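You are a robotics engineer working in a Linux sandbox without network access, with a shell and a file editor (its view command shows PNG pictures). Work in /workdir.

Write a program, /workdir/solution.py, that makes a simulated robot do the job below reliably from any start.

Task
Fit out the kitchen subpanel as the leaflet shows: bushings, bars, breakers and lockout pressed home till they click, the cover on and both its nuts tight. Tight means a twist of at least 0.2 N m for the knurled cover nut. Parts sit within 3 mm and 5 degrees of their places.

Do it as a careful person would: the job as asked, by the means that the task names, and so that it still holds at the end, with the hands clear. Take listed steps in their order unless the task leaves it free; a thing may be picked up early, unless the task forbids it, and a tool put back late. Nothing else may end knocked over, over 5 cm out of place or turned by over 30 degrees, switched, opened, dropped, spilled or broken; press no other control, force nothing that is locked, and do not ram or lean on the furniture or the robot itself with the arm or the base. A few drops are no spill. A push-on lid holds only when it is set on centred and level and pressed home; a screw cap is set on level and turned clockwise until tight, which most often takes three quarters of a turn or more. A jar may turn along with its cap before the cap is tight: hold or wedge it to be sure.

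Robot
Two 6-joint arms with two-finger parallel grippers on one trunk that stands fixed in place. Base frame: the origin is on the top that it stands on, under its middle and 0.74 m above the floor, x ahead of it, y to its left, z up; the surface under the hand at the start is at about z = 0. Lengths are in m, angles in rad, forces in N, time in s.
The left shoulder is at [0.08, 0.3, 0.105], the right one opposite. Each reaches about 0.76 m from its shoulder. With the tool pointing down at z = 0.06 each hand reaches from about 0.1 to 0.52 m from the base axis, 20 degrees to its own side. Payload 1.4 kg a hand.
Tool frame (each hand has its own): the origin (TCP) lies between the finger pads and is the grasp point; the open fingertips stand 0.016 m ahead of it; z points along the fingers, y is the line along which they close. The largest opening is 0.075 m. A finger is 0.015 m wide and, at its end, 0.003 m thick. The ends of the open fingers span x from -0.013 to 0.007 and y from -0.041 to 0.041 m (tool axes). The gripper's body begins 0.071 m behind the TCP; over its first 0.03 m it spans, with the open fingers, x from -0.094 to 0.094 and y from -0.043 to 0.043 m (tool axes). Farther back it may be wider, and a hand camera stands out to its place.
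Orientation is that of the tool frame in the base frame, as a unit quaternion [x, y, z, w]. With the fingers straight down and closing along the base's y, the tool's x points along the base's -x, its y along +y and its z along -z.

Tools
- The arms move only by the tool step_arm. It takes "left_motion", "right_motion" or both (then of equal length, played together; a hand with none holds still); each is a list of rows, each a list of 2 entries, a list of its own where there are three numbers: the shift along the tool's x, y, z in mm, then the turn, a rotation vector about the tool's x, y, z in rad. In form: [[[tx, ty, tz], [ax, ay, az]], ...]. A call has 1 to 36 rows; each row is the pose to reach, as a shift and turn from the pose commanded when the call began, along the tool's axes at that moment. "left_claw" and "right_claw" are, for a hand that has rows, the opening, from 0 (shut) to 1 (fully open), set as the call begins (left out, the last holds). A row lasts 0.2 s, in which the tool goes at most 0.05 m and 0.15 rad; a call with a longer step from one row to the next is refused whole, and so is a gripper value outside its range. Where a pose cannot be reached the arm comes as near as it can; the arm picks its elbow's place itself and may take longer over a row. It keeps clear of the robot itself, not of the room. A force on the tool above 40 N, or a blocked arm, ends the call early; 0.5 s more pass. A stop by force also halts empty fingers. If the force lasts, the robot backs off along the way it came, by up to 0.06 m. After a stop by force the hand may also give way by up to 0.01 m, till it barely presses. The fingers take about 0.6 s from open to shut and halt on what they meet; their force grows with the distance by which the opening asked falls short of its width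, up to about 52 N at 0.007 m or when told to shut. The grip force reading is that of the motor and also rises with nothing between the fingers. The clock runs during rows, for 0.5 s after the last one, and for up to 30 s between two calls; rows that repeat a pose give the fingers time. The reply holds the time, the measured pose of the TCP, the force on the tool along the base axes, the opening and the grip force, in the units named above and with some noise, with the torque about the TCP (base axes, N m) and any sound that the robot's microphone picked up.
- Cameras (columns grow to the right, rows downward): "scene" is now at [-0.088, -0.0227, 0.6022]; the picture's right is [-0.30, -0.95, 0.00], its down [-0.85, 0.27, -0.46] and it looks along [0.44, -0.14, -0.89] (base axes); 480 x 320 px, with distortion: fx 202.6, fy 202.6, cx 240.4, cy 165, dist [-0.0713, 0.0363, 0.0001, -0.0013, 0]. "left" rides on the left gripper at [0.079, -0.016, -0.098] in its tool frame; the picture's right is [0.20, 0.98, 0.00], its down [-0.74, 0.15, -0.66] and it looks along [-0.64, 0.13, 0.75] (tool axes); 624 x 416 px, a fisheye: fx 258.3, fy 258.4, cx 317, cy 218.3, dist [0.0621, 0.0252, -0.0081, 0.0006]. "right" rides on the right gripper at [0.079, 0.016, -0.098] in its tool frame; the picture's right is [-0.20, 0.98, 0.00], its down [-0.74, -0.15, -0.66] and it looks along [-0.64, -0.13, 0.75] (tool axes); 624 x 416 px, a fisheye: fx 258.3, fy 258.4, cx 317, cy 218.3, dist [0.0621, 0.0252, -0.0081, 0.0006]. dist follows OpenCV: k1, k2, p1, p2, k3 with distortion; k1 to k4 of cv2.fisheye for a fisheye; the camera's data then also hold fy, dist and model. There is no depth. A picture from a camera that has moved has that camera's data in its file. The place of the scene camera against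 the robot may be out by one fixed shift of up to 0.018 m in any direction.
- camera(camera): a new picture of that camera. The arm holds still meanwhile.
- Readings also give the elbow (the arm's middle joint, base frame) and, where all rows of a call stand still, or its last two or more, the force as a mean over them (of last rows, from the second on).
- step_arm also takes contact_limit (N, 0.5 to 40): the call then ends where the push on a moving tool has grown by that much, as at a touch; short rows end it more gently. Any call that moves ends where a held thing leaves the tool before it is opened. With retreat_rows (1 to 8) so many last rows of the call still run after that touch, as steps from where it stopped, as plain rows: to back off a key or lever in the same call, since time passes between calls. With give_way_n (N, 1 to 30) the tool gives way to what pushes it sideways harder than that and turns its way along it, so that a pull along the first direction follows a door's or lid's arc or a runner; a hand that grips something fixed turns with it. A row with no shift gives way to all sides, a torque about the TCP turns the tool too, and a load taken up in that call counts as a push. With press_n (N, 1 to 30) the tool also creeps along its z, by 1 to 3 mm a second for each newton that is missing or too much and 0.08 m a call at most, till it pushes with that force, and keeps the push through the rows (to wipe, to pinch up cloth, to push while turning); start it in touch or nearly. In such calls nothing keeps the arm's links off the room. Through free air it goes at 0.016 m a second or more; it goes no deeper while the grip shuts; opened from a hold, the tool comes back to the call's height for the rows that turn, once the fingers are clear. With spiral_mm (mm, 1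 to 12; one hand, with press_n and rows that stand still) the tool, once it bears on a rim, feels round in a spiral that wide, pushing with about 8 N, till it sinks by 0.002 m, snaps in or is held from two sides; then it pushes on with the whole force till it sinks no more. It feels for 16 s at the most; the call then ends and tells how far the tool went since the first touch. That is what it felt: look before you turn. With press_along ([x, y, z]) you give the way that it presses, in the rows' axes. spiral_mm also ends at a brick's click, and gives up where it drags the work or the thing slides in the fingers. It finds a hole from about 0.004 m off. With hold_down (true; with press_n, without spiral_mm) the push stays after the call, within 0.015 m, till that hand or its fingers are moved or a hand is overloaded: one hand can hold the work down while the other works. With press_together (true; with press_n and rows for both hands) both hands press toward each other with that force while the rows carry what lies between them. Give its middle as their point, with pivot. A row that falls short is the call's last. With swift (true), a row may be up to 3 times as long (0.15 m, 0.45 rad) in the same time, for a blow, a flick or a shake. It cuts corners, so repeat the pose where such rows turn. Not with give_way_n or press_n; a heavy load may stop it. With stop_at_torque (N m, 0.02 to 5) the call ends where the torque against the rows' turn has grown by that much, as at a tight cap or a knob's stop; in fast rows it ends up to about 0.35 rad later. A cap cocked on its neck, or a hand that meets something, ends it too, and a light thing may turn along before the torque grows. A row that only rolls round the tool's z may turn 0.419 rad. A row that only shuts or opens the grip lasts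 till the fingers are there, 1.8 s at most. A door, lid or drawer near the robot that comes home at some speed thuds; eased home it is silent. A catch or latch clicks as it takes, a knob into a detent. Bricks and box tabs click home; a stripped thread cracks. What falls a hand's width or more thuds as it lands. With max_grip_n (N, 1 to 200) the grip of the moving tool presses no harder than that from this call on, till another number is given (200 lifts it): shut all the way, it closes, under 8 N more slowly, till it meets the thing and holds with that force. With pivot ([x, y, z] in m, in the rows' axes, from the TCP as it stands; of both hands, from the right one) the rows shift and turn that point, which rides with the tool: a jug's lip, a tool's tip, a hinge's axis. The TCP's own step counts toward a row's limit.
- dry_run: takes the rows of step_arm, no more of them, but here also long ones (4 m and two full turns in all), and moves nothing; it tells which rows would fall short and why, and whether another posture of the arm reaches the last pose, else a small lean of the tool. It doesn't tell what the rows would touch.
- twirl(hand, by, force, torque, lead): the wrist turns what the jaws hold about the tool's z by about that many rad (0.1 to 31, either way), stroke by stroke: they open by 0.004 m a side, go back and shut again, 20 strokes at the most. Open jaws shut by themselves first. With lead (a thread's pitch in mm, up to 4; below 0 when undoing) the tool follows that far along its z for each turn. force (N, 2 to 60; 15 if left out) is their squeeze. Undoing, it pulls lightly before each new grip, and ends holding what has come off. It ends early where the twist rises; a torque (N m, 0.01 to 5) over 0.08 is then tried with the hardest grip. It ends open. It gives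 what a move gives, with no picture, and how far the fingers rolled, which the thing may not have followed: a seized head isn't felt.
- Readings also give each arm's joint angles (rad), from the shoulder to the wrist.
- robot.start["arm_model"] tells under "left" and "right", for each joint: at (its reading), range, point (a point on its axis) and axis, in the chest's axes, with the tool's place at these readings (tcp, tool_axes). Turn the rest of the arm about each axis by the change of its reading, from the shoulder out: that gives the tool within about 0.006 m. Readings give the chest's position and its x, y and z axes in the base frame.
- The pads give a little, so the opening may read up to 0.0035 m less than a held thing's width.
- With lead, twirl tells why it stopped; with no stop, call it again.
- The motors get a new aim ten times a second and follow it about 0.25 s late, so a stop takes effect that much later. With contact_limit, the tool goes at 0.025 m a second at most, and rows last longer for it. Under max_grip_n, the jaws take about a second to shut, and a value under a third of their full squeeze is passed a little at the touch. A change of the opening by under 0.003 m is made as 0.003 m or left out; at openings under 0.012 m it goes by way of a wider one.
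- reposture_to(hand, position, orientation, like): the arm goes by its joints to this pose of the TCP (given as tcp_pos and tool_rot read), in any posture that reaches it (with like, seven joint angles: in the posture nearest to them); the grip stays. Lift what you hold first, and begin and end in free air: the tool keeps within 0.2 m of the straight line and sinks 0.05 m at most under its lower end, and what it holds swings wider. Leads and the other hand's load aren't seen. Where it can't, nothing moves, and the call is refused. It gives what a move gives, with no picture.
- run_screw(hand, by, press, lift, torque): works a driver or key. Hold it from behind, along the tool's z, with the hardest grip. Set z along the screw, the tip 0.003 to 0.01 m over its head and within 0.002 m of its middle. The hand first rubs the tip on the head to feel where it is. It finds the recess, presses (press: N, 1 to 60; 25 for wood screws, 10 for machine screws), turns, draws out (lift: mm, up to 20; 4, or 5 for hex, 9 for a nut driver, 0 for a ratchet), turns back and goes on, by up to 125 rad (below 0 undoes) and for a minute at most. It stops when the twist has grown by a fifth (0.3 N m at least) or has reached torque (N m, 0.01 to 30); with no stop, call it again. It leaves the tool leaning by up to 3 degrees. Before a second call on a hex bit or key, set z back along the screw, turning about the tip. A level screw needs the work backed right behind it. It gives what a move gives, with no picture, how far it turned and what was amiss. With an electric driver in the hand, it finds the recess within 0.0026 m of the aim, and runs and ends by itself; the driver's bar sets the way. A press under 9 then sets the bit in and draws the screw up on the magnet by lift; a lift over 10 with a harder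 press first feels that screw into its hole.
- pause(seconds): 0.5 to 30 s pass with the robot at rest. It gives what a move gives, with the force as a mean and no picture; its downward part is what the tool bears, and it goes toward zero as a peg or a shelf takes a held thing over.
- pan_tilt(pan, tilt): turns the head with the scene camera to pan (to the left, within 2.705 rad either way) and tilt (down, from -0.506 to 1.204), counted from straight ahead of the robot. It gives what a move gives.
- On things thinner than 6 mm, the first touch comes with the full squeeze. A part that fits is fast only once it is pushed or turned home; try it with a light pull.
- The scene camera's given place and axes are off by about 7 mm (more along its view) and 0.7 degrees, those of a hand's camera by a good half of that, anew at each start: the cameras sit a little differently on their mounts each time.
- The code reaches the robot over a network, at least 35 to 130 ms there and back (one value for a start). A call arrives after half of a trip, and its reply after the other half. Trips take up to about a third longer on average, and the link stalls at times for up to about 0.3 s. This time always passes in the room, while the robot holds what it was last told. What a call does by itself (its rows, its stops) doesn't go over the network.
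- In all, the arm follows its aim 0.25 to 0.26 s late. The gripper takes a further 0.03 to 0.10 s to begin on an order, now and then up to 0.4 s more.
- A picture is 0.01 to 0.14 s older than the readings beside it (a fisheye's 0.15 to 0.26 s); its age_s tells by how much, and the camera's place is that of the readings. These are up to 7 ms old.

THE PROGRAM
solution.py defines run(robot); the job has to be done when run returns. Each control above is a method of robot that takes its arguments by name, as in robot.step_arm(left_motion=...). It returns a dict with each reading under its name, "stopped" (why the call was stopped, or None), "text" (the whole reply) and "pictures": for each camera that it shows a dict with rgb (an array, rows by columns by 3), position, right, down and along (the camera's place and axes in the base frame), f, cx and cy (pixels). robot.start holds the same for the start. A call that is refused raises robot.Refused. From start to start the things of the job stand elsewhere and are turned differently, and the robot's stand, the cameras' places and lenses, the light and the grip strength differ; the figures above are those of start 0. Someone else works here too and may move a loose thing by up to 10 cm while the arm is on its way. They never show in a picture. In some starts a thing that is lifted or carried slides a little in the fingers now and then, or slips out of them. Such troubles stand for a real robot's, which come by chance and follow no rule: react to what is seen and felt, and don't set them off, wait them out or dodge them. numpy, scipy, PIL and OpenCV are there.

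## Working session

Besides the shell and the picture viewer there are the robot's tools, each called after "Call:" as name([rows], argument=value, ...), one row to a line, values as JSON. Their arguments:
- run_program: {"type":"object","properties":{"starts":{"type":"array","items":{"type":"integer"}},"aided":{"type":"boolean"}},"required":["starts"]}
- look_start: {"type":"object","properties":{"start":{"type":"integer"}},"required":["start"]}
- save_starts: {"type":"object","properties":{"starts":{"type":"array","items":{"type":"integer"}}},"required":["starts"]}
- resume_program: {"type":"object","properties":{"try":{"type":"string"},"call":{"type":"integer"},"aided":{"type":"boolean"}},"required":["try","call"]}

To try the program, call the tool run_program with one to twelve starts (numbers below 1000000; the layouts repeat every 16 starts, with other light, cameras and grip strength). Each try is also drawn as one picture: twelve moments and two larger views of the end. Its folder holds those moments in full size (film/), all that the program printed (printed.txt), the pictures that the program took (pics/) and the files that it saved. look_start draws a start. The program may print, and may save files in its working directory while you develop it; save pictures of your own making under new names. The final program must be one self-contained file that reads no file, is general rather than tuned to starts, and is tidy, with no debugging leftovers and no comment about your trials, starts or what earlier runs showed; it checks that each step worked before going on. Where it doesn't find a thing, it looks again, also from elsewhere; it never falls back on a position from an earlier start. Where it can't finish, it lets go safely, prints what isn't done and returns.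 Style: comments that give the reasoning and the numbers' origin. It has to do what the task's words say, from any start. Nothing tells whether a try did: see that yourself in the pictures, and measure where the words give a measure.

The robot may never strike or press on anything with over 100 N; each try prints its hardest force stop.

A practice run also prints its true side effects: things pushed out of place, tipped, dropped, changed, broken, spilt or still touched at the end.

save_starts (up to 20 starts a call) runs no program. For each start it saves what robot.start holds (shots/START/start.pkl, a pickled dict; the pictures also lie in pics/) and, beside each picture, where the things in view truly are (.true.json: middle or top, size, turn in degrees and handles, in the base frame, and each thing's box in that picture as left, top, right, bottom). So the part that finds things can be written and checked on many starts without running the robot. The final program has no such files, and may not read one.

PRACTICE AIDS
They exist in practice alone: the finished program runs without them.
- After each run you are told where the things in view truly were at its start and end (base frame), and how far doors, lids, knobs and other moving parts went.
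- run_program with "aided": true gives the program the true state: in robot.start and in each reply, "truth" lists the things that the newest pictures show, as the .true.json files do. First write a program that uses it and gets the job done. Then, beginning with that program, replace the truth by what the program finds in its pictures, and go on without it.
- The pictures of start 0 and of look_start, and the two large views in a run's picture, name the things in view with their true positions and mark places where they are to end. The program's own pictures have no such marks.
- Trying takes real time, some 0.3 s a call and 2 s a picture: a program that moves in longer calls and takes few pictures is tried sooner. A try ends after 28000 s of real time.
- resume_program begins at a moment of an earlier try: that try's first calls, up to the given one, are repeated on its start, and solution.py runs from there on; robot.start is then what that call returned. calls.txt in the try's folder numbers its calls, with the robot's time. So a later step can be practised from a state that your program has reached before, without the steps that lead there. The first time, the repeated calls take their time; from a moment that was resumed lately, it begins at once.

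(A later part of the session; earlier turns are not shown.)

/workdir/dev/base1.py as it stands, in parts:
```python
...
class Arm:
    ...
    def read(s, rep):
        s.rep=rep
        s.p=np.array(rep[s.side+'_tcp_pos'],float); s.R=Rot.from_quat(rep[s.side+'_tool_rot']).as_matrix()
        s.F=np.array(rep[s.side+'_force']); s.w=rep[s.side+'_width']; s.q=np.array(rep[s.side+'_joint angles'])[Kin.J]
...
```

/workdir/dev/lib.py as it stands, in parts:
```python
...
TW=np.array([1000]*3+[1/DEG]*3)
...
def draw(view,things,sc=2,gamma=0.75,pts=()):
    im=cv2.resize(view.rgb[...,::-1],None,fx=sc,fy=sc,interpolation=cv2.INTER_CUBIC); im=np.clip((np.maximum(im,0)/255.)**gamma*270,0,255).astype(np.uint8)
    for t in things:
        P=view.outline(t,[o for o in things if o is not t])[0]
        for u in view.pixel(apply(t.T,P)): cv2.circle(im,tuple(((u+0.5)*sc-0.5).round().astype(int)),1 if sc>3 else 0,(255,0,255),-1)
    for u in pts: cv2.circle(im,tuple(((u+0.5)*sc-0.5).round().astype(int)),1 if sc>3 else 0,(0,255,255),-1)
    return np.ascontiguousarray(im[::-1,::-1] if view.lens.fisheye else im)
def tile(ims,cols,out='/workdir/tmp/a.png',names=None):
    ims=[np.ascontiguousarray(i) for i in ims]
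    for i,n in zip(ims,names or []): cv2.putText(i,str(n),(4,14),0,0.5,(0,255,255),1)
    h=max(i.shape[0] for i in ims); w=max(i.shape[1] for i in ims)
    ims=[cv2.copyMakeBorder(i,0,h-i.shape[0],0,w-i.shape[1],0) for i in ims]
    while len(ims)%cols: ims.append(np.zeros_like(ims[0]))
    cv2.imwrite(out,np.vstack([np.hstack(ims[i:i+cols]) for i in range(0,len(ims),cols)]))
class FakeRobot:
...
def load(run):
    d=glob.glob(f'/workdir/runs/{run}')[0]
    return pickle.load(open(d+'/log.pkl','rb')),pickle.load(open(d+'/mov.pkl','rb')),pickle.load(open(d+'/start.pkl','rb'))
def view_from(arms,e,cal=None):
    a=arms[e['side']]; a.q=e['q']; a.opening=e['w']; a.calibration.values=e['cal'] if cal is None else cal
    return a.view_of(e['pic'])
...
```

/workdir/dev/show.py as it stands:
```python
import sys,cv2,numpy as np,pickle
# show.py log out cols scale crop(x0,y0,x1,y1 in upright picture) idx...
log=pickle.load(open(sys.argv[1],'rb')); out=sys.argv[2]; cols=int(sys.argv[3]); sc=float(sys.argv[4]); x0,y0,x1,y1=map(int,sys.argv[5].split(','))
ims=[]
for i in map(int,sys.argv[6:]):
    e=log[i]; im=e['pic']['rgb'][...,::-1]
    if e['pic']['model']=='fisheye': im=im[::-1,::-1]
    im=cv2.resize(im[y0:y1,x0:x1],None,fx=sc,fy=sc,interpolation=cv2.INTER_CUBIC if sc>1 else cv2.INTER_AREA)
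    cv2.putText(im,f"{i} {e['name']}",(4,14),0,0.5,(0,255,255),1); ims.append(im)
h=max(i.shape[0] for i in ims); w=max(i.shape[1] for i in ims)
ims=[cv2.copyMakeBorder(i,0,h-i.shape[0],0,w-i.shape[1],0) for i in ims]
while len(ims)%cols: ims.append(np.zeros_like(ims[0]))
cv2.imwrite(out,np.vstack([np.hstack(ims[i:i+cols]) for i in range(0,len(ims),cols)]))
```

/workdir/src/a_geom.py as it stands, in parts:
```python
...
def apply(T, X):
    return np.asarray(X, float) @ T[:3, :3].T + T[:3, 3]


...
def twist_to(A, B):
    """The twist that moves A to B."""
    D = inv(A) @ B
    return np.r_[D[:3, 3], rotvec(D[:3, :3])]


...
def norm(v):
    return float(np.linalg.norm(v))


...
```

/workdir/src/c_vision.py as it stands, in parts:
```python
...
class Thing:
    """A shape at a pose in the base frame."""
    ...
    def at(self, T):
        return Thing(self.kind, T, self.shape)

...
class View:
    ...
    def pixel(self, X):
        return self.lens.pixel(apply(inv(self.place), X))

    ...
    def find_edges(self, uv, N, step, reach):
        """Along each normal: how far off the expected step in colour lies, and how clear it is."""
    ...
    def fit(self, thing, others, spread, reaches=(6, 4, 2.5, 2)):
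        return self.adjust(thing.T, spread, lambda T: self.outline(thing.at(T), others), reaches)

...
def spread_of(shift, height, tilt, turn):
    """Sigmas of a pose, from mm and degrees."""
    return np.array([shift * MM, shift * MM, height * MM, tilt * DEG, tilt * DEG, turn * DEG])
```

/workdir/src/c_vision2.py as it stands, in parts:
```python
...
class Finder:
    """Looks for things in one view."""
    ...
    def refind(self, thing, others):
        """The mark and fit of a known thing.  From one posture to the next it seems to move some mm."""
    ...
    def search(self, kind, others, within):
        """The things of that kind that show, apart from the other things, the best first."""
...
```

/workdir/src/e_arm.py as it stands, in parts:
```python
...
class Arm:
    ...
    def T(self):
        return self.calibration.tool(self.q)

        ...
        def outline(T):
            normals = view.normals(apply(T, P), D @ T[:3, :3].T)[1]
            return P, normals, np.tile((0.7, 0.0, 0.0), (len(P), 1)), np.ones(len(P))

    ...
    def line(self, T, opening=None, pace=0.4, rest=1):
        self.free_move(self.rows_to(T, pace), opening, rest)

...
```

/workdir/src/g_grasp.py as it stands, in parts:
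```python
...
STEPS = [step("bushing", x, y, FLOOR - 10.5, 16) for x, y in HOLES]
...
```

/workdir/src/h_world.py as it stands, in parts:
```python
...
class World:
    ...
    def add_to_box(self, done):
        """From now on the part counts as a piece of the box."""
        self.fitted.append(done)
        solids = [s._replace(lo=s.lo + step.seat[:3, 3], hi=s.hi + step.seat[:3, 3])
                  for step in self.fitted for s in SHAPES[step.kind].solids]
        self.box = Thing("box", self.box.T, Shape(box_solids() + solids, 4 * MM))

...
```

```bash
cd /workdir; grep -B1 SLID runs/010_start*/dev.txt | grep held | cut -c1-150; sed -n '/===== 7/,/===== 8/p' runs/010_start9/dev.txt | grep -v "see \|  box" | cut -c1-170;  sed -n '/===== 3/,/===== 5/p' runs/010_start10/dev.txt | cut -c1-200; sed -n '/===== 7/,/===== 8/p' runs/010_start10/dev.txt | grep -v "see \|  box" | cut -c1-200
```

```text
runs/010_start10/dev.txt-[366s p65 m141]     held 2170 0.27 [-0.7  1.1 -0.6] 0.73 [ 0.5  5.5 -0.9] 52.6
runs/010_start10/dev.txt-[372s p66 m146]     held 2170 0.72 [ 0.4  5.6 -0.9] 0.72 [ 0.4  5.7 -0.9] 52.6
runs/010_start7/dev.txt-[349s p67 m139]     held 2196 0.28 [-0.5  0.2 -0.6] 0.75 [0.3 3.6 0.7] 52.6
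runs/010_start7/dev.txt-[354s p68 m144]     held 2197 0.74 [0.4 3.5 0.8] 0.75 [0.3 3.6 0.7] 52.6
runs/010_start9/dev.txt-[496s p91 m214]     held 786 0.34 [-0.5  1.5  1.2] 0.78 [0.2 3.  4. ] 11.2
runs/010_start9/dev.txt-[502s p92 m219]     held 782 0.67 [0.2 3.2 3.7] 0.68 [0.3 3.  3.9] 11.2
runs/010_start9/dev.txt-[505s p93 m223]     held 782 0.73 [0.2 3.2 3.8] 0.73 [0.1 3.4 3.7] 11.2
runs/010_start9/dev.txt-[790s p128 m380]     held 4988 0.64 [ 0.1  2.  -0.1] 0.80 [ 0.5  2.3 -0.2] 13.6
runs/010_start9/dev.txt-[795s p129 m385]     held 4984 0.81 [ 0.5  2.3 -0.2] 0.81 [ 0.5  2.2 -0.2] 13.6
[475s p88 m205] ===== 7 yellow cpu 53
[481s p89 m206]   pick right yellow 34 [3.5 1.1 1.  0.  0.  0.4] z 0.8 cost 0.29 lean 0.0 0.0
[488s p89 m212]   at grasp [0.2 0.3 2.1] [ 0.3 -0.4  6.3]
[490s p89 m213]   gripped 11.2 11.4 [0.1 0.1 2.2] [ 0.3 -0.8  6.3]
[490s p90 m213]     hold 0.86 94 [ 0.9  1.   0.7  0.  -0.6  0.2]
[496s p91 m214]     held 786 0.34 [-0.5  1.5  1.2] 0.78 [0.2 3.  4. ] 11.2
[496s p91 m214]     SLID 4.0
[496s p91 m214]   align yellow 62 [-4.1  0.9 -0.8  1.6  2.8  0.6]
[502s p92 m219]     held 782 0.67 [0.2 3.2 3.7] 0.68 [0.3 3.  3.9] 11.2
[502s p92 m219]     SLID 4.1
[502s p92 m219]   align yellow 16 [ 0.2 -2.6 -4.5 -1.6  0.2 -0.1]
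[505s p93 m223]     held 782 0.73 [0.2 3.2 3.8] 0.73 [0.1 3.4 3.7] 11.2
[505s p93 m223]     SLID 4.1
[505s p93 m223]   align yellow 16 [0.4 0.4 4.1 1.1 0.1 0.2]
[512s p93 m228]   lowered [ 0.   0.2  5.7  0.2 -0.1 -0.1] [2.9 2.3 6.6]
[529s p94 m229]   note right None ['the right tool went since the first touch: [0.0, 0.0026, -0.0001]']
[529s p94 m229]   spiral [-1.6  1.7  4.6 -1.5  0.9  0.3] [-4.8 -2.4  9.4]
[531s p94 m230]   note right None ['heard: snap']
[531s p94 m230]   press 14 [-11.4   2.8  78.8] [ 0.3 -1.6 14.9] 11.4
[536s p94 m233]   note right None ['heard: pop']
[536s p95 m233]   check 0.77 165 [-0.1 -1.1  4.7 -1.3 -0.5 -1.5]
[536s p95 m233]   DONE yellow snaps 1
[536s p95 m233] ===== 8 blue cpu 55
[188s p31 m70] ===== 3 bushing cpu 27
[193s p32 m71]     see blue 0.04 0.74 51 0.26 [-1.9  0.3 -0.6 -0.1 -0.1  1.2]
[193s p32 m71]     see yellow 0.13 0.93 61 0.31 [-1.9 -1.5 -1.3 -0.6 -0.3 -0.1]
[193s p32 m71]   pick right bushing 75 [ 1.2 -0.9 -3.7  0.   0.   0. ] z -0.6 cost 0.46 lean 0.15 0.0
[195s p33 m72]   pick right bushing 20 [ 0.7 -0.4 -0.6  0.   0.   0. ] z -1.2 cost 0.46 lean 0.15 0.0
[200s p33 m76]   at grasp [-0.2 -0.3  0.2] [-2.7  0.   8. ]
[201s p33 m77]   gripped 28.1 29 [-0.1  0.4  0.2] [ 1.  -1.1 -0.4]
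[201s p34 m77]     hold 0.89 40 [-0.1 -0.4  0.5 -0.  -0.1 -0. ]
[208s p35 m78]     held 435 0.66 [ 0.  -0.1 -0.6] 0.67 [ 0.6 -0.9  0.8] 28.1
[208s p35 m78]     box 0.58 536 [-1.2  1.7 -2.2  0.4 -0.2  0.3]
[208s p35 m78]   align bushing 16 [-1.3 -0.5  4.6 -0.1  0.1 -0.4]
[216s p35 m83]   lowered [-0.1  2.  11.2  0.3 -0.  -0.1] [-1.6 -0.7  1.2]
[234s p36 m84]   note right None ['the right tool went since the first touch: [-0.001, 0.0006, 0.0005]']
[234s p36 m84]   spiral [-0.6  2.9  5.  -1.7  2.1  1.6] [ 2.9 -4.9  7.4]
[236s p36 m85]   note right None ['heard: snap']
[236s p36 m85]   press 14 [-2.6  0.8 35.8] [ 8.7 -1.7 17. ] 28.1
[241s p37 m88]     box 0.63 684 [-2.8 -1.7 -0.4 -0.3  0.6  0.1]
[241s p37 m88]   check 0.83 53 [ 1.  -0.4 -0.9 -0.6  0.8 -0. ]
[241s p37 m88]   DONE bushing snaps 1
[241s p37 m88] ===== 4 neutral cpu 30
[246s p38 m89]   pick right neutral 75 [ 2.7 -0.5  3.5  0.   0.   0.6] z -0.9 cost 0.73 lean 0.15 0.1
[249s p39 m90]   pick right neutral 21 [ 1.1  0.9  1.8  0.   0.  -0.1] z 1.0 cost 0.73 lean 0.15 0.1
[251s p40 m91]   pick right neutral 75 [ 0.5 -2.5 -0.   0.   0.  -0.3] z 0.9 cost 0.87 lean 0.3 0.1
[253s p41 m92]   pick right neutral 21 [ 0.8  2.5  3.   0.   0.  -0. ] z 3.9 cost 0.87 lean 0.3 0.1
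[260s p41 m99]   at grasp [ 0.4 -0.6  0.3] [3.9 3.3 0.4]
[261s p41 m100]   gripped 9.1 10.4 [ 0.  -0.3  0.2] [5.5 3.9 0.2]
[261s p42 m100]     hold 0.0 3 [ 0.6 -0.2  1.1  1.9 -0.  -0.1]
[271s p43 m102]     held 551 0.71 [ 0.4 -0.5  1.1] 0.75 [ 0.5 -0.7  3. ] 9.1
[271s p43 m102]     box 0.77 622 [ 0.4 -2.2  1.2 -0.5  0.5  0. ]
[271s p43 m102]   align neutral 14 [ 0.7 -4.3  1.9 -1.   0.3 -0.5]
[275s p44 m106]     held 550 0.81 [ 0.6 -0.8  1.5] 0.82 [ 0.6 -0.8  1.5] 9.1
[275s p44 m106]     box 0.78 627 [ 0.1 -1.3  1.4 -0.6  0.5  0.2]
[275s p44 m106]   align neutral 14 [ 0.   1.5 -0.7  0.3 -0.3 -0.1]
[280s p44 m108]   lowered [0.4 2.2 7.1 0.6 0.3 0.4] [1.9 5.  5.7]
[288s p45 m109]   note right stopped in row 5 (right hand): it sank and bears again, or is held from two sides; the commanded pose is now the measured one ['the right tool went since the first touch: 
[288s p45 m109]   spiral [-0.5  2.2  6.   1.4 -0.6 -0.2] [-0.9  0.   0.6]
[288s p45 m109] TROUBLE the neutral doesn't go in
[290s p46 m110]   note right None ['heard: pop']
[290s p46 m110]   set down at [ 0.14 -0.2   0.  ] 180 0.45
[294s p47 m111]     held 548 0.66 [ 0.   0.  -1.4] 0.67 [ 0.   0.  -1.4] 9.1
[294s p47 m111]     see main 0.38 0.81 124 0.35 [ 2.3 -5.2  1.4 -0.2 -0.6 -2.6]
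[301s p47 m113]   down [0.4 4.2 4.4 0.5 0.  0.2] [0.4 0.3 2.9]
[306s p48 m116]     see main 0.48 0.8 145 0.35 [ 3.4 -4.4  0.9  0.  -0.7 -1. ]
[306s p48 m116] TROUBLE the neutral isn't where it was
[312s p51 m119]     see main 0.47 0.74 152 0.35 [-0.1 -0.8 -0.3 -0.1 -0.7  0.1]
[312s p51 m119] TROUBLE the neutral isn't where it was
[316s p53 m121] ===== 5 ground cpu 33
[386s p67 m152] ===== 7 yellow cpu 37
[391s p68 m153]   pick right yellow 34 [3.2 1.4 3.  0.  0.  0.4] z 2.1 cost 0.3 lean 0.0 0.0
[399s p68 m159]   at grasp [-0.3  0.2  3. ] [ 1.3 -1.3  5.9]
[401s p68 m160]   gripped 11.2 11.4 [-0.6 -0.1  3.1] [ 4.  -0.7  6.2]
[401s p69 m160]     hold 0.85 96 [ 1.   0.5  0.7 -0.1 -0.6  0.1]
[407s p70 m161]     held 768 0.79 [-0.1  0.1 -0.1] 0.79 [-0.1  0.1 -0.1] 11.2
[407s p70 m161]   align yellow 62 [ 0.7  0.7  2.3  2.1 -2.1  0.1]
[413s p71 m166]     held 768 0.75 [ 0.1 -0.2  0.3] 0.76 [ 0.1 -0.2  0.2] 11.2
[413s p71 m166]   align yellow 16 [-0.6 -0.6 -0.5 -0.7  0.1  0.1]
[420s p71 m171]   lowered [-1.  -0.3 13.   0.3 -0.2  0.1] [3.6 2.1 9. ]
[426s p72 m172]   note right stopped in row 5 (right hand): it sank and bears again, or is held from two sides; the commanded pose is now the measured one ['the right tool went since the first touch: 
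[426s p72 m172]   spiral [-2.   2.3  4.7  1.   0.8 -0.2] [-2.9 -0.8  0. ]
[430s p73 m174]   check 0.91 93 [-0.3  0.5  4.1  0.3 -0.7 -0.5]
[430s p73 m174]   DONE yellow snaps 1
[430s p73 m174] ===== 8 blue cpu 38
```

```bash
cd /workdir; head -3 runs/010_start7/calls.txt | cut -c1-150; tail -12 runs/010_start7/calls.txt | cut -c1-150; ls runs/010_start7 ; python dev/show.py runs/010_start7/log.pkl tmp/a.png 4 2.6 200,140,380,320 119 120 121 122 123 124 125 125; python - <<'E'
import pickle
m=pickle.load(open('/workdir/runs/010_start7/mov.pkl','rb'))
for e in m[355:361]: print(e['args'],{k:v for k,v in e['rep'].items() if k.startswith('right') and 'elbow' not in k})
E
```

```text
1 3.9 s step_arm
2 7.3 s step_arm
3 7.4 s camera
476 757.0 s step_arm
477 757.7 s step_arm
478 758.5 s step_arm
479 762.0 s step_arm
480 762.1 s camera
481 789.1 s twirl
482 789.1 s camera
483 820.7 s twirl
484 820.7 s camera
485 822.8 s twirl
486 822.8 s camera
487 824.7 s step_arm
calls.txt
dev.txt
film
film.png
log.pkl
mov.pkl
pics
printed.txt
solution.py
start.pkl
{'right_motion': 1} {'right_tcp_pos': [0.3018, -0.0772, 0.1021], 'right_tool_rot': [-0.38, 0.925, -0.007, 0.011], 'right_force': [-2.6, -2.6, -1.0], 'right_torque': [-0.04, -0.03, 0.01], 'right_width': 0.023, 'right_grasp_force': 57.5, 'right_joint angles': [0.757, 0.374, 0.0, 1.468, 1.283, 1.592, -0.023], "right joints allow a turn about the tool's z of": [2.094, -2.094]}
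{'right_motion': 15, 'press_n': 5, 'press_along': [np.float64(-0.0022728805862692082), np.float64(-0.0036139209006801182), np.float64(0.9999908867532563)]} {'right_tcp_pos': [0.302, -0.077, 0.0877], 'right_tool_rot': [-0.379, 0.925, -0.005, 0.014], 'right_force': [-0.1, 1.2, 6.2], 'right_mean force': [1.0, 1.65, 4.29], 'right_torque': [-0.29, 0.0, 0.05], 'right_width': 0.023, 'right_grasp_force': 58.0, 'right_joint angles': [0.757, 0.374, 0.0, 1.525, 1.222, 1.59, -0.021], "right joints allow a turn about the tool's z of": [2.094, -2.094]}
{'by': 20, 'force': 20, 'torque': 0.35, 'lead': 1.0} {'right_tcp_pos': [0.3018, -0.0834, 0.0863], 'right_tool_rot': [0.655, 0.755, 0.003, 0.015], 'right_force': [1.7, 2.9, 2.0], 'right_torque': [-0.11, -0.03, -0.03], 'right_width': 0.0254, 'right_grasp_force': 16.9, 'right_joint angles': [0.623, 0.115, 0.0, 1.857, 1.157, 1.597, 2.053]}
{'by': 20, 'force': 20, 'torque': 0.35, 'lead': 1.0} {'right_tcp_pos': [0.3021, -0.0957, 0.0816], 'right_tool_rot': [0.664, 0.748, -0.003, 0.022], 'right_force': [-2.6, -4.1, -2.3], 'right_torque': [0.04, -0.01, 0.05], 'right_width': 0.0072, 'right_grasp_force': 0.0, 'right_joint angles': [0.6, 0.094, 0.0, 1.894, 1.148, 1.616, 2.053]}
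{'by': 20, 'force': 20, 'torque': 0.35, 'lead': 1.0} {'right_tcp_pos': [0.3017, -0.0971, 0.0818], 'right_tool_rot': [0.665, 0.747, -0.004, 0.022], 'right_force': [1.8, 0.1, 1.1], 'right_mean force': [0.95, 0.13, 2.06], 'right_torque': [-0.07, 0.01, 0.01], 'right_width': 0.0, 'right_grasp_force': 42.7, 'right_joint angles': [0.597, 0.093, 0.0, 1.894, 1.152, 1.616, 2.053]}
{'right_motion': 5, 'right_claw': 0.42400000000000004} {'right_tcp_pos': [0.3014, -0.0953, 0.082], 'right_tool_rot': [0.664, 0.748, -0.002, 0.02], 'right_force': [0.9, -0.2, 0.8], 'right_mean force': [0.45, -0.59, 0.86], 'right_torque': [-0.04, 0.0, 0.0], 'right_width': 0.032, 'right_grasp_force': 0.0, 'right_joint angles': [0.6, 0.094, 0.0, 1.894, 1.148, 1.611, 2.053], "right joints allow a turn about the tool's z of": [0.0, -4.363]}
```

View /workdir/tmp/a.png

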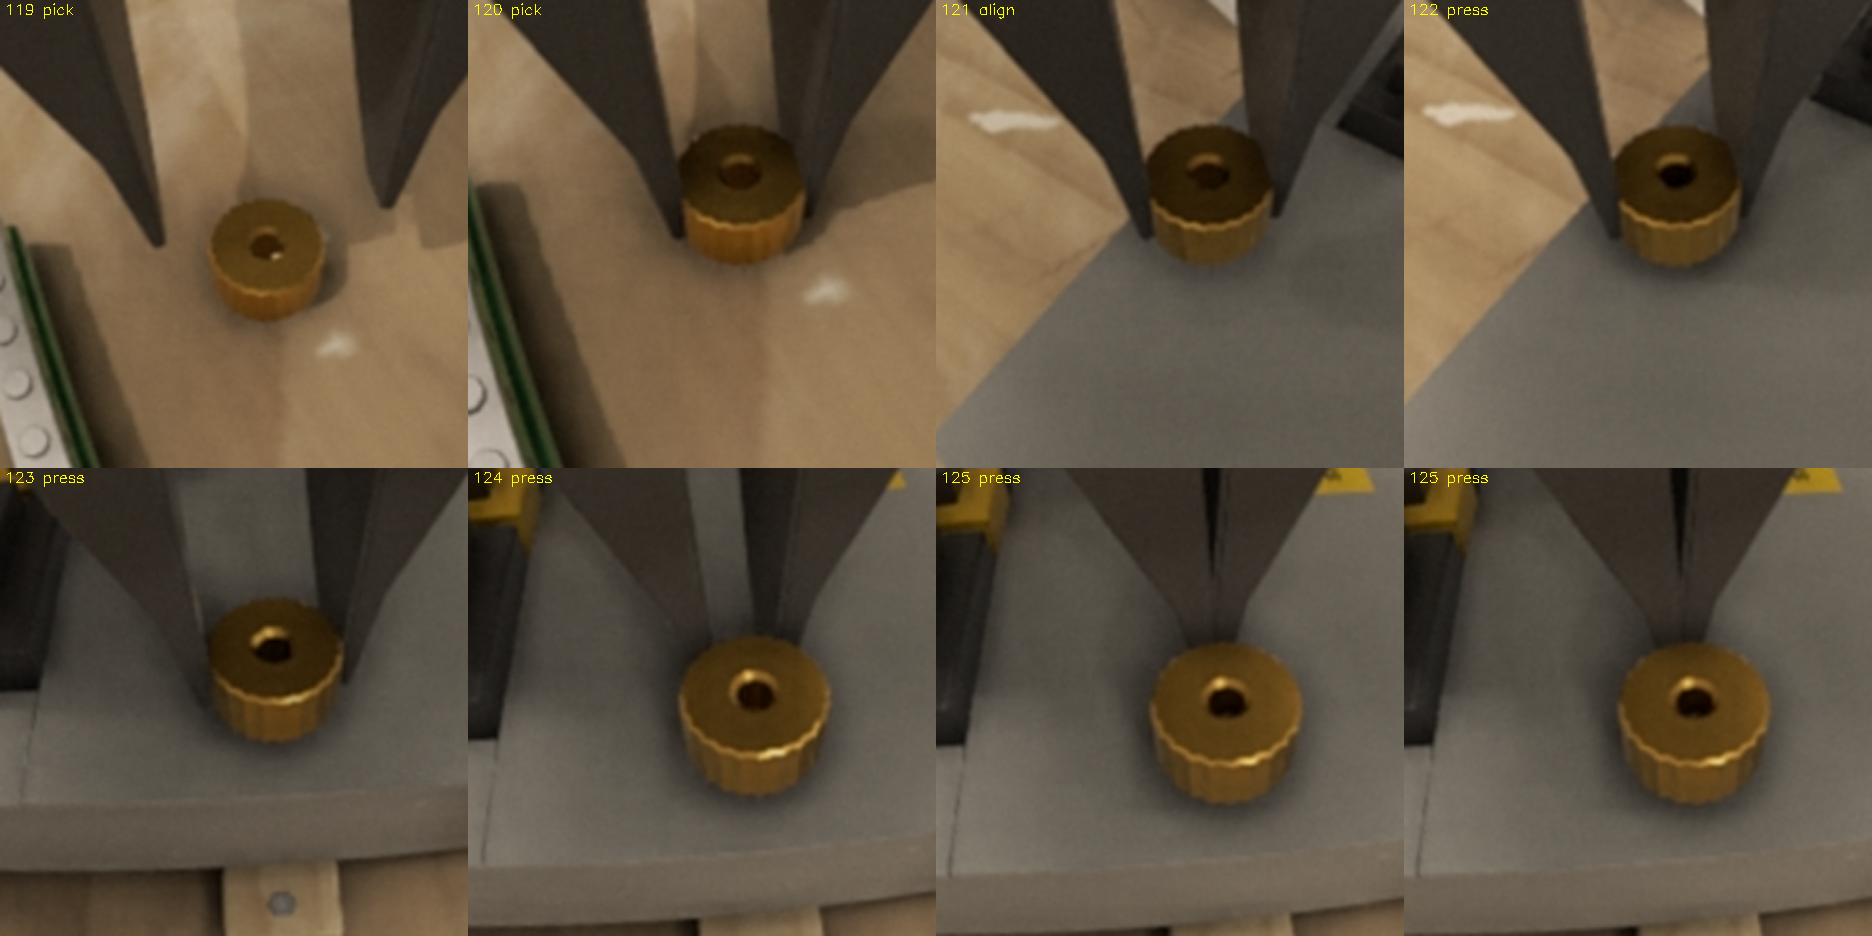

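```bash
cd /workdir; for s in 7 9 10; do stat -c '%y %n' runs/010_start$s/start.pkl runs/010_start$s/film.png $(ls runs/010_start$s/pics/* | head -1); done | cut -c12-19,36-; sed -n '/===== 13/,$p' runs/010_start7/dev.txt | grep "box\|hold\|align\|check" | cut -c1-120;  sed -n '/===== 13/,$p' runs/010_start9/dev.txt | grep "box\|hold\|align\|check\|lowered" | cut -c1-120; grep "  box" runs/010_start9/dev.txt | head -12; cat runs/010_start7/printed.txt | head; wc -l runs/010_start7/calls.txt; grep -c camera runs/010_start7/calls.txt
```

```text
14:08:57 runs/010_start7/start.pkl
00:00:00 runs/010_start7/film.png
00:00:00 runs/010_start7/pics/000_left.json
14:11:16 runs/010_start9/start.pkl
00:00:00 runs/010_start9/film.png
00:00:00 runs/010_start9/pics/000_left.json
14:06:04 runs/010_start10/start.pkl
00:00:00 runs/010_start10/film.png
00:00:00 runs/010_start10/pics/000_left.json
[636s p106 m306]     hold 0.9 746 [-0.4 -0.1 -0.9 -0.  -1.1 -0.1]
[677s p111 m321]     hold 0.92 702 [ 0.1 -0.2 -0.3  0.4  0.4 -0. ]
[684s p112 m322]     box 0.83 201 [0.1 0.6 1.5 0.3 0.1 0. ]
[684s p112 m322]   align cover 34 [-2.2  2.2  0.3  0.7  0.2  0.2]
[689s p113 m326]     box 0.89 207 [0.1 0.6 1.4 0.4 0.2 0.1]
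[689s p113 m326]   align cover 18 [-0.5  0.4  0.7 -0.1  0.2 -0.1]
[697s p114 m330]     box 0.68 338 [-1.8  0.4  2.9  0.8  1.6  0.4]
[697s p114 m330]   check 0.94 450 [ 1.9  0.6 -2.2 -0.4 -1.9 -0.4]
[716s p117 m339]     hold 0.08 56 [ 0.4 -0.4 -0.1 -0.1  0.   0. ]
[751s p121 m351]     hold 0.71 52 [ 0.1 -0.6 -0.7  0.  -0.3 -0. ]
[755s p122 m352]     box 0.71 523 [ 0.7  0.6  0.9  0.4 -0.1 -0.4]
[755s p122 m352]   align nut 16 [-0.5 -1.6 -0.  -0.3 -0.3  0.9]
[823s p125 m360]   note right the jaws are shut, and hold nothing ['fingers rolled: 0.0', 'strokes: 0', 'stopped: the ja
[783s p127 m379]     hold 0.9 756 [-1.2  0.3 -1.  -0.6 -0.3  0.1]
[790s p128 m380]     box 0.81 219 [ 0.1 -0.5  3.   0.5  0.  -0.2]
[790s p128 m380]   align cover 34 [-3.6 -1.5 -5.6 -1.  -0.  -0.6]
[795s p129 m385]     box 0.84 216 [ 0.7  0.7  1.7  0.2 -0.4 -0.1]
[795s p129 m385]   align cover 18 [-0.3 -0.8  0.6  0.4  0.6  0.1]
[802s p129 m390]   lowered [-0.8 -1.8 -0.9  0.   0.  -0. ] [4.  1.2 6.4]
[806s p130 m392]     box 0.71 294 [0.1 0.5 1.9 0.8 0.2 0.3]
[806s p130 m392]   check 0.92 506 [-0.8 -1.3 -0.6 -0.7 -0.6 -0.6]
[826s p133 m401]     hold 0.91 59 [-0.4  0.8 -0.9 -0.  -0.6  0. ]
[861s p137 m415]     hold 0.74 51 [ 0.1 -0.6 -0.2 -0.  -0.3 -0. ]
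[866s p138 m416]     box 0.7 514 [-0.  -0.5  0.8  0.9 -0.1  0. ]
[866s p138 m416]   align nut 16 [-1.9  0.  -1.9 -1.  -0.6 -0.6]
[873s p138 m421]   lowered [-0.7 -0.6  7.8  0.1  0.2  0.1] [-0.1 -0.9  6. ]
[12s p2 m3]     box 0.56 809 [ 2.3  2.  -0.1  1.5  0.3  0.3]
[16s p3 m4]     box 0.51 897 [-1.4  1.  -2.3 -0.5  0.7 -0.4]
[28s p5 m7]     box 0.68 854 [ 1.3  0.4  0.9 -0.1 -0.2  0. ]
[32s p6 m8]     box 0.72 804 [-0.  -0.7  0.   0.  -0.1  0.1]
[35s p7 m9]     box 0.42 518 [-5.3  1.9  3.6  0.5 -0.3  0.9]
[35s p7 m9]     box 0.42 515 [-6.4  3.   4.2  0.8 -0.3  1.2]
[91s p19 m29]     box 0.56 469 [ 1.   3.9  3.8  0.2  0.2 -0. ]
[94s p20 m33]     box 0.48 486 [0.2 4.2 4.6 0.6 0.1 0.3]
[94s p20 m33]     box 0.48 486 [0.1 4.3 4.6 0.6 0.1 0.3]
[133s p26 m47]     box 0.54 464 [ 0.5  4.5  3.7  0.1  0.1 -0. ]
[137s p27 m51]     box 0.49 470 [ 1.1  3.4  3.9  0.1 -0.  -0.1]
[137s p27 m51]     box 0.5 473 [0.2 5.3 4.9 0.7 0.  0.6]
487 runs/010_start7/calls.txt
126
```

```bash
cd /workdir; cat >> dev/lib.py <<'E'
def world_of(run,i):
    """the World at picture i: fitted steps are read from dev.txt"""
    import re
    log,mov,st=load(run); arms={k:Arm(FakeRobot(st),k) for k in ('left','right')}; return log,arms,fitted_at(run)
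def fitted_at(run):
    import re
    out=[]; k=None
    for l in open(glob.glob(f'/workdir/runs/{run}')[0]+'/dev.txt'):
        if '=====' in l: k=int(l.split('=====')[1].split()[0])
        if 'DONE' in l: out.append((int(re.search(r' p(\d+)',l).group(1)),k))
    return out
def box_at(log,arms,fitted,i):
    w=World(list(arms.values())); w.box=Thing('box',log[i]['things'][0][1])
    for p,k in fitted:
        if p<=i: w.add_to_box(STEPS[k])
    return w
def residual_picture(v,t,others,sc=3,gamma=0.6,reach=3):
    im=draw(v,[],sc,gamma)[::-1,::-1].copy(); P,N,step,w=v.outline(t,others); uv=v.pixel(apply(t.T,P)); off,cl=v.find_edges(uv,N,step,reach)
    for u,n,o,c in zip(uv,N,off,cl):
        p=tuple(((u+0.5)*sc-0.5).round().astype(int)); good=c>0.25 and abs(o)<0.9
        cv2.circle(im,p,1 if sc<5 else 2,(0,255,0) if good else (255,0,255) if c>0.25 else (0,0,255),-1)
        if c>0.25 and not good: cv2.line(im,p,tuple(((u+o*n+0.5)*sc-0.5).round().astype(int)),(255,255,0),1)
    return im[::-1,::-1].copy()
E
cat > dev/t12.py <<'E'
exec(open('/workdir/dev/lib.py').read())
ims=[]
for run,i in [a.split(':') for a in sys.argv[1:]]:
    i=int(i); log,arms,fitted=world_of(run,i); e=log[i]; v=view_from(arms,e); a=arms[e['side']]; w=box_at(log,arms,fitted,i)
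    held=[Thing(e['held'][0],a.T@e['held'][1])] if e['held'] else []
    f=v.fit(w.box,held,spread_of(6,6,1.5,1.5),(8,5,3,2,2)); print(f.share,f.count,twist_to(w.box.T,f.T)*TW)
    ims.append(residual_picture(v,w.box.at(f.T),held)[200:,150:1750])
tile(ims,1)
E
python dev/t12.py 010_start9:19
```

```text
0.4864659418403296 478 [0.086 4.455 4.684 0.697 0.128 0.372]
```

View /workdir/tmp/a.png

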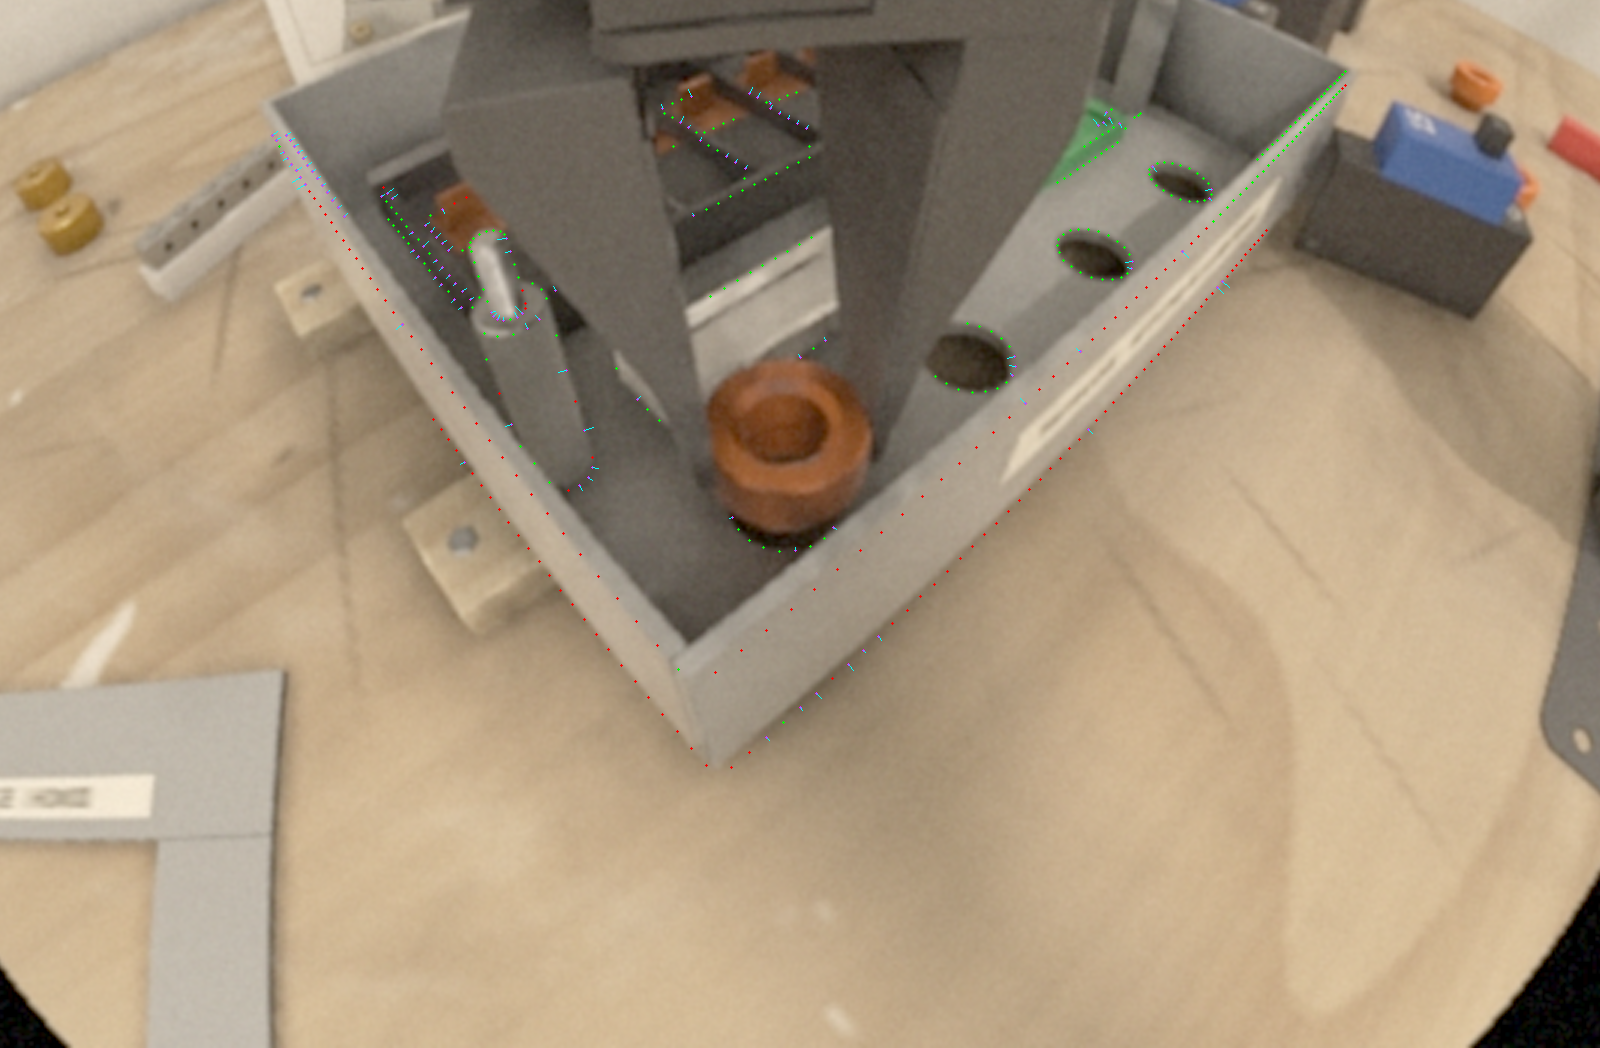

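```bash
cd /workdir; cat > dev/t13.py <<'E'
exec(open('/workdir/dev/lib.py').read())
ims=[]
for run,i,kind in [a.split(':') for a in sys.argv[1:]]:
    i=int(i); log,arms,fitted=world_of(run,i); e=log[i]; v=view_from(arms,e); a=arms[e['side']]
    things=[Thing(*t) for t in e['things']]; t=min((t for t in things if t.kind==kind),key=lambda t:norm(t.middle-a.T[:3,3])); others=[o for o in things if o is not t]
    mark,f=Finder(v).refind(t,others); print(run,i,kind,'outline',len(v.outline(t,others)[0]),'mark',round(mark,2),f and (round(f.share,2),f.count,(twist_to(t.T,f.T)*TW).round(1)))
    sc=5; im=residual_picture(v,t.at(f.T) if f else t,others,sc,0.7)[::-1,::-1]; c=(v.pixel(t.middle)*sc).astype(int); ims.append(im[max(0,c[1]-330):c[1]+330,max(0,c[0]-160):c[0]+160][::-1,::-1])
tile(ims,6)
E
python dev/t13.py 010_start7:42:neutral 010_start7:55:ground 010_start7:51:ground 010_start7:52:ground 010_start10:47:neutral 010_start10:53:ground 010_start10:37:neutral 010_start10:38:neutral 010_start10:40:neutral 010_start9:56:neutral 010_start9:72:ground 010_start9:45:bushing
```

```text
010_start7 42 neutral outline 29 mark 0.46 (0.44, 33, array([-4.6, -2.9, -0.6,  0. , -0.2, -1.9]))
010_start7 55 ground outline 22 mark 0.0 (0.88, 22, array([-0.4, -0.7,  3.3,  0.7,  0. , -0.7]))
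010_start7 51 ground outline 137 mark 0.65 (0.72, 162, array([ 0.7, -7.4,  5.3, -0.5, -1.4, -0.7]))
010_start7 52 ground outline 169 mark 0.58 (0.65, 170, array([ 0.2, -2.6,  4.4, -1. , -0.2, -0.2]))
010_start10 47 neutral outline 6 mark 0.0 (0.0, 6, array([0., 0., 0., 0., 0., 0.]))
010_start10 53 ground outline 22 mark 0.0 (0.87, 23, array([-6.5, -1.6,  1.8, -0.5, -0.1, -0.8]))
010_start10 37 neutral outline 106 mark 0.91 (0.98, 71, array([ 2.7, -0.5,  3.5, -0. ,  1.3,  0.6]))
010_start10 38 neutral outline 135 mark 0.6 (0.72, 135, array([ 1.1,  0.9,  1.8,  0.1,  0.7, -0.1]))
010_start10 40 neutral outline 124 mark 0.56 (0.66, 125, array([ 0.8,  2.5,  3. ,  0.1,  0.6, -0. ]))
010_start9 56 neutral outline 77 mark 0.0 (0.95, 19, array([-3.6,  1.4, -1.5, -0.6, -0. ,  2.1]))
010_start9 72 ground outline 170 mark 0.45 (0.57, 170, array([ 0.8,  2.6,  1.1, -0.5,  0.2, -0.2]))
010_start9 45 bushing outline 35 mark 0.83 (0.91, 41, array([ 7.8, -3.8,  0.5,  0. ,  0. , -0. ]))
```

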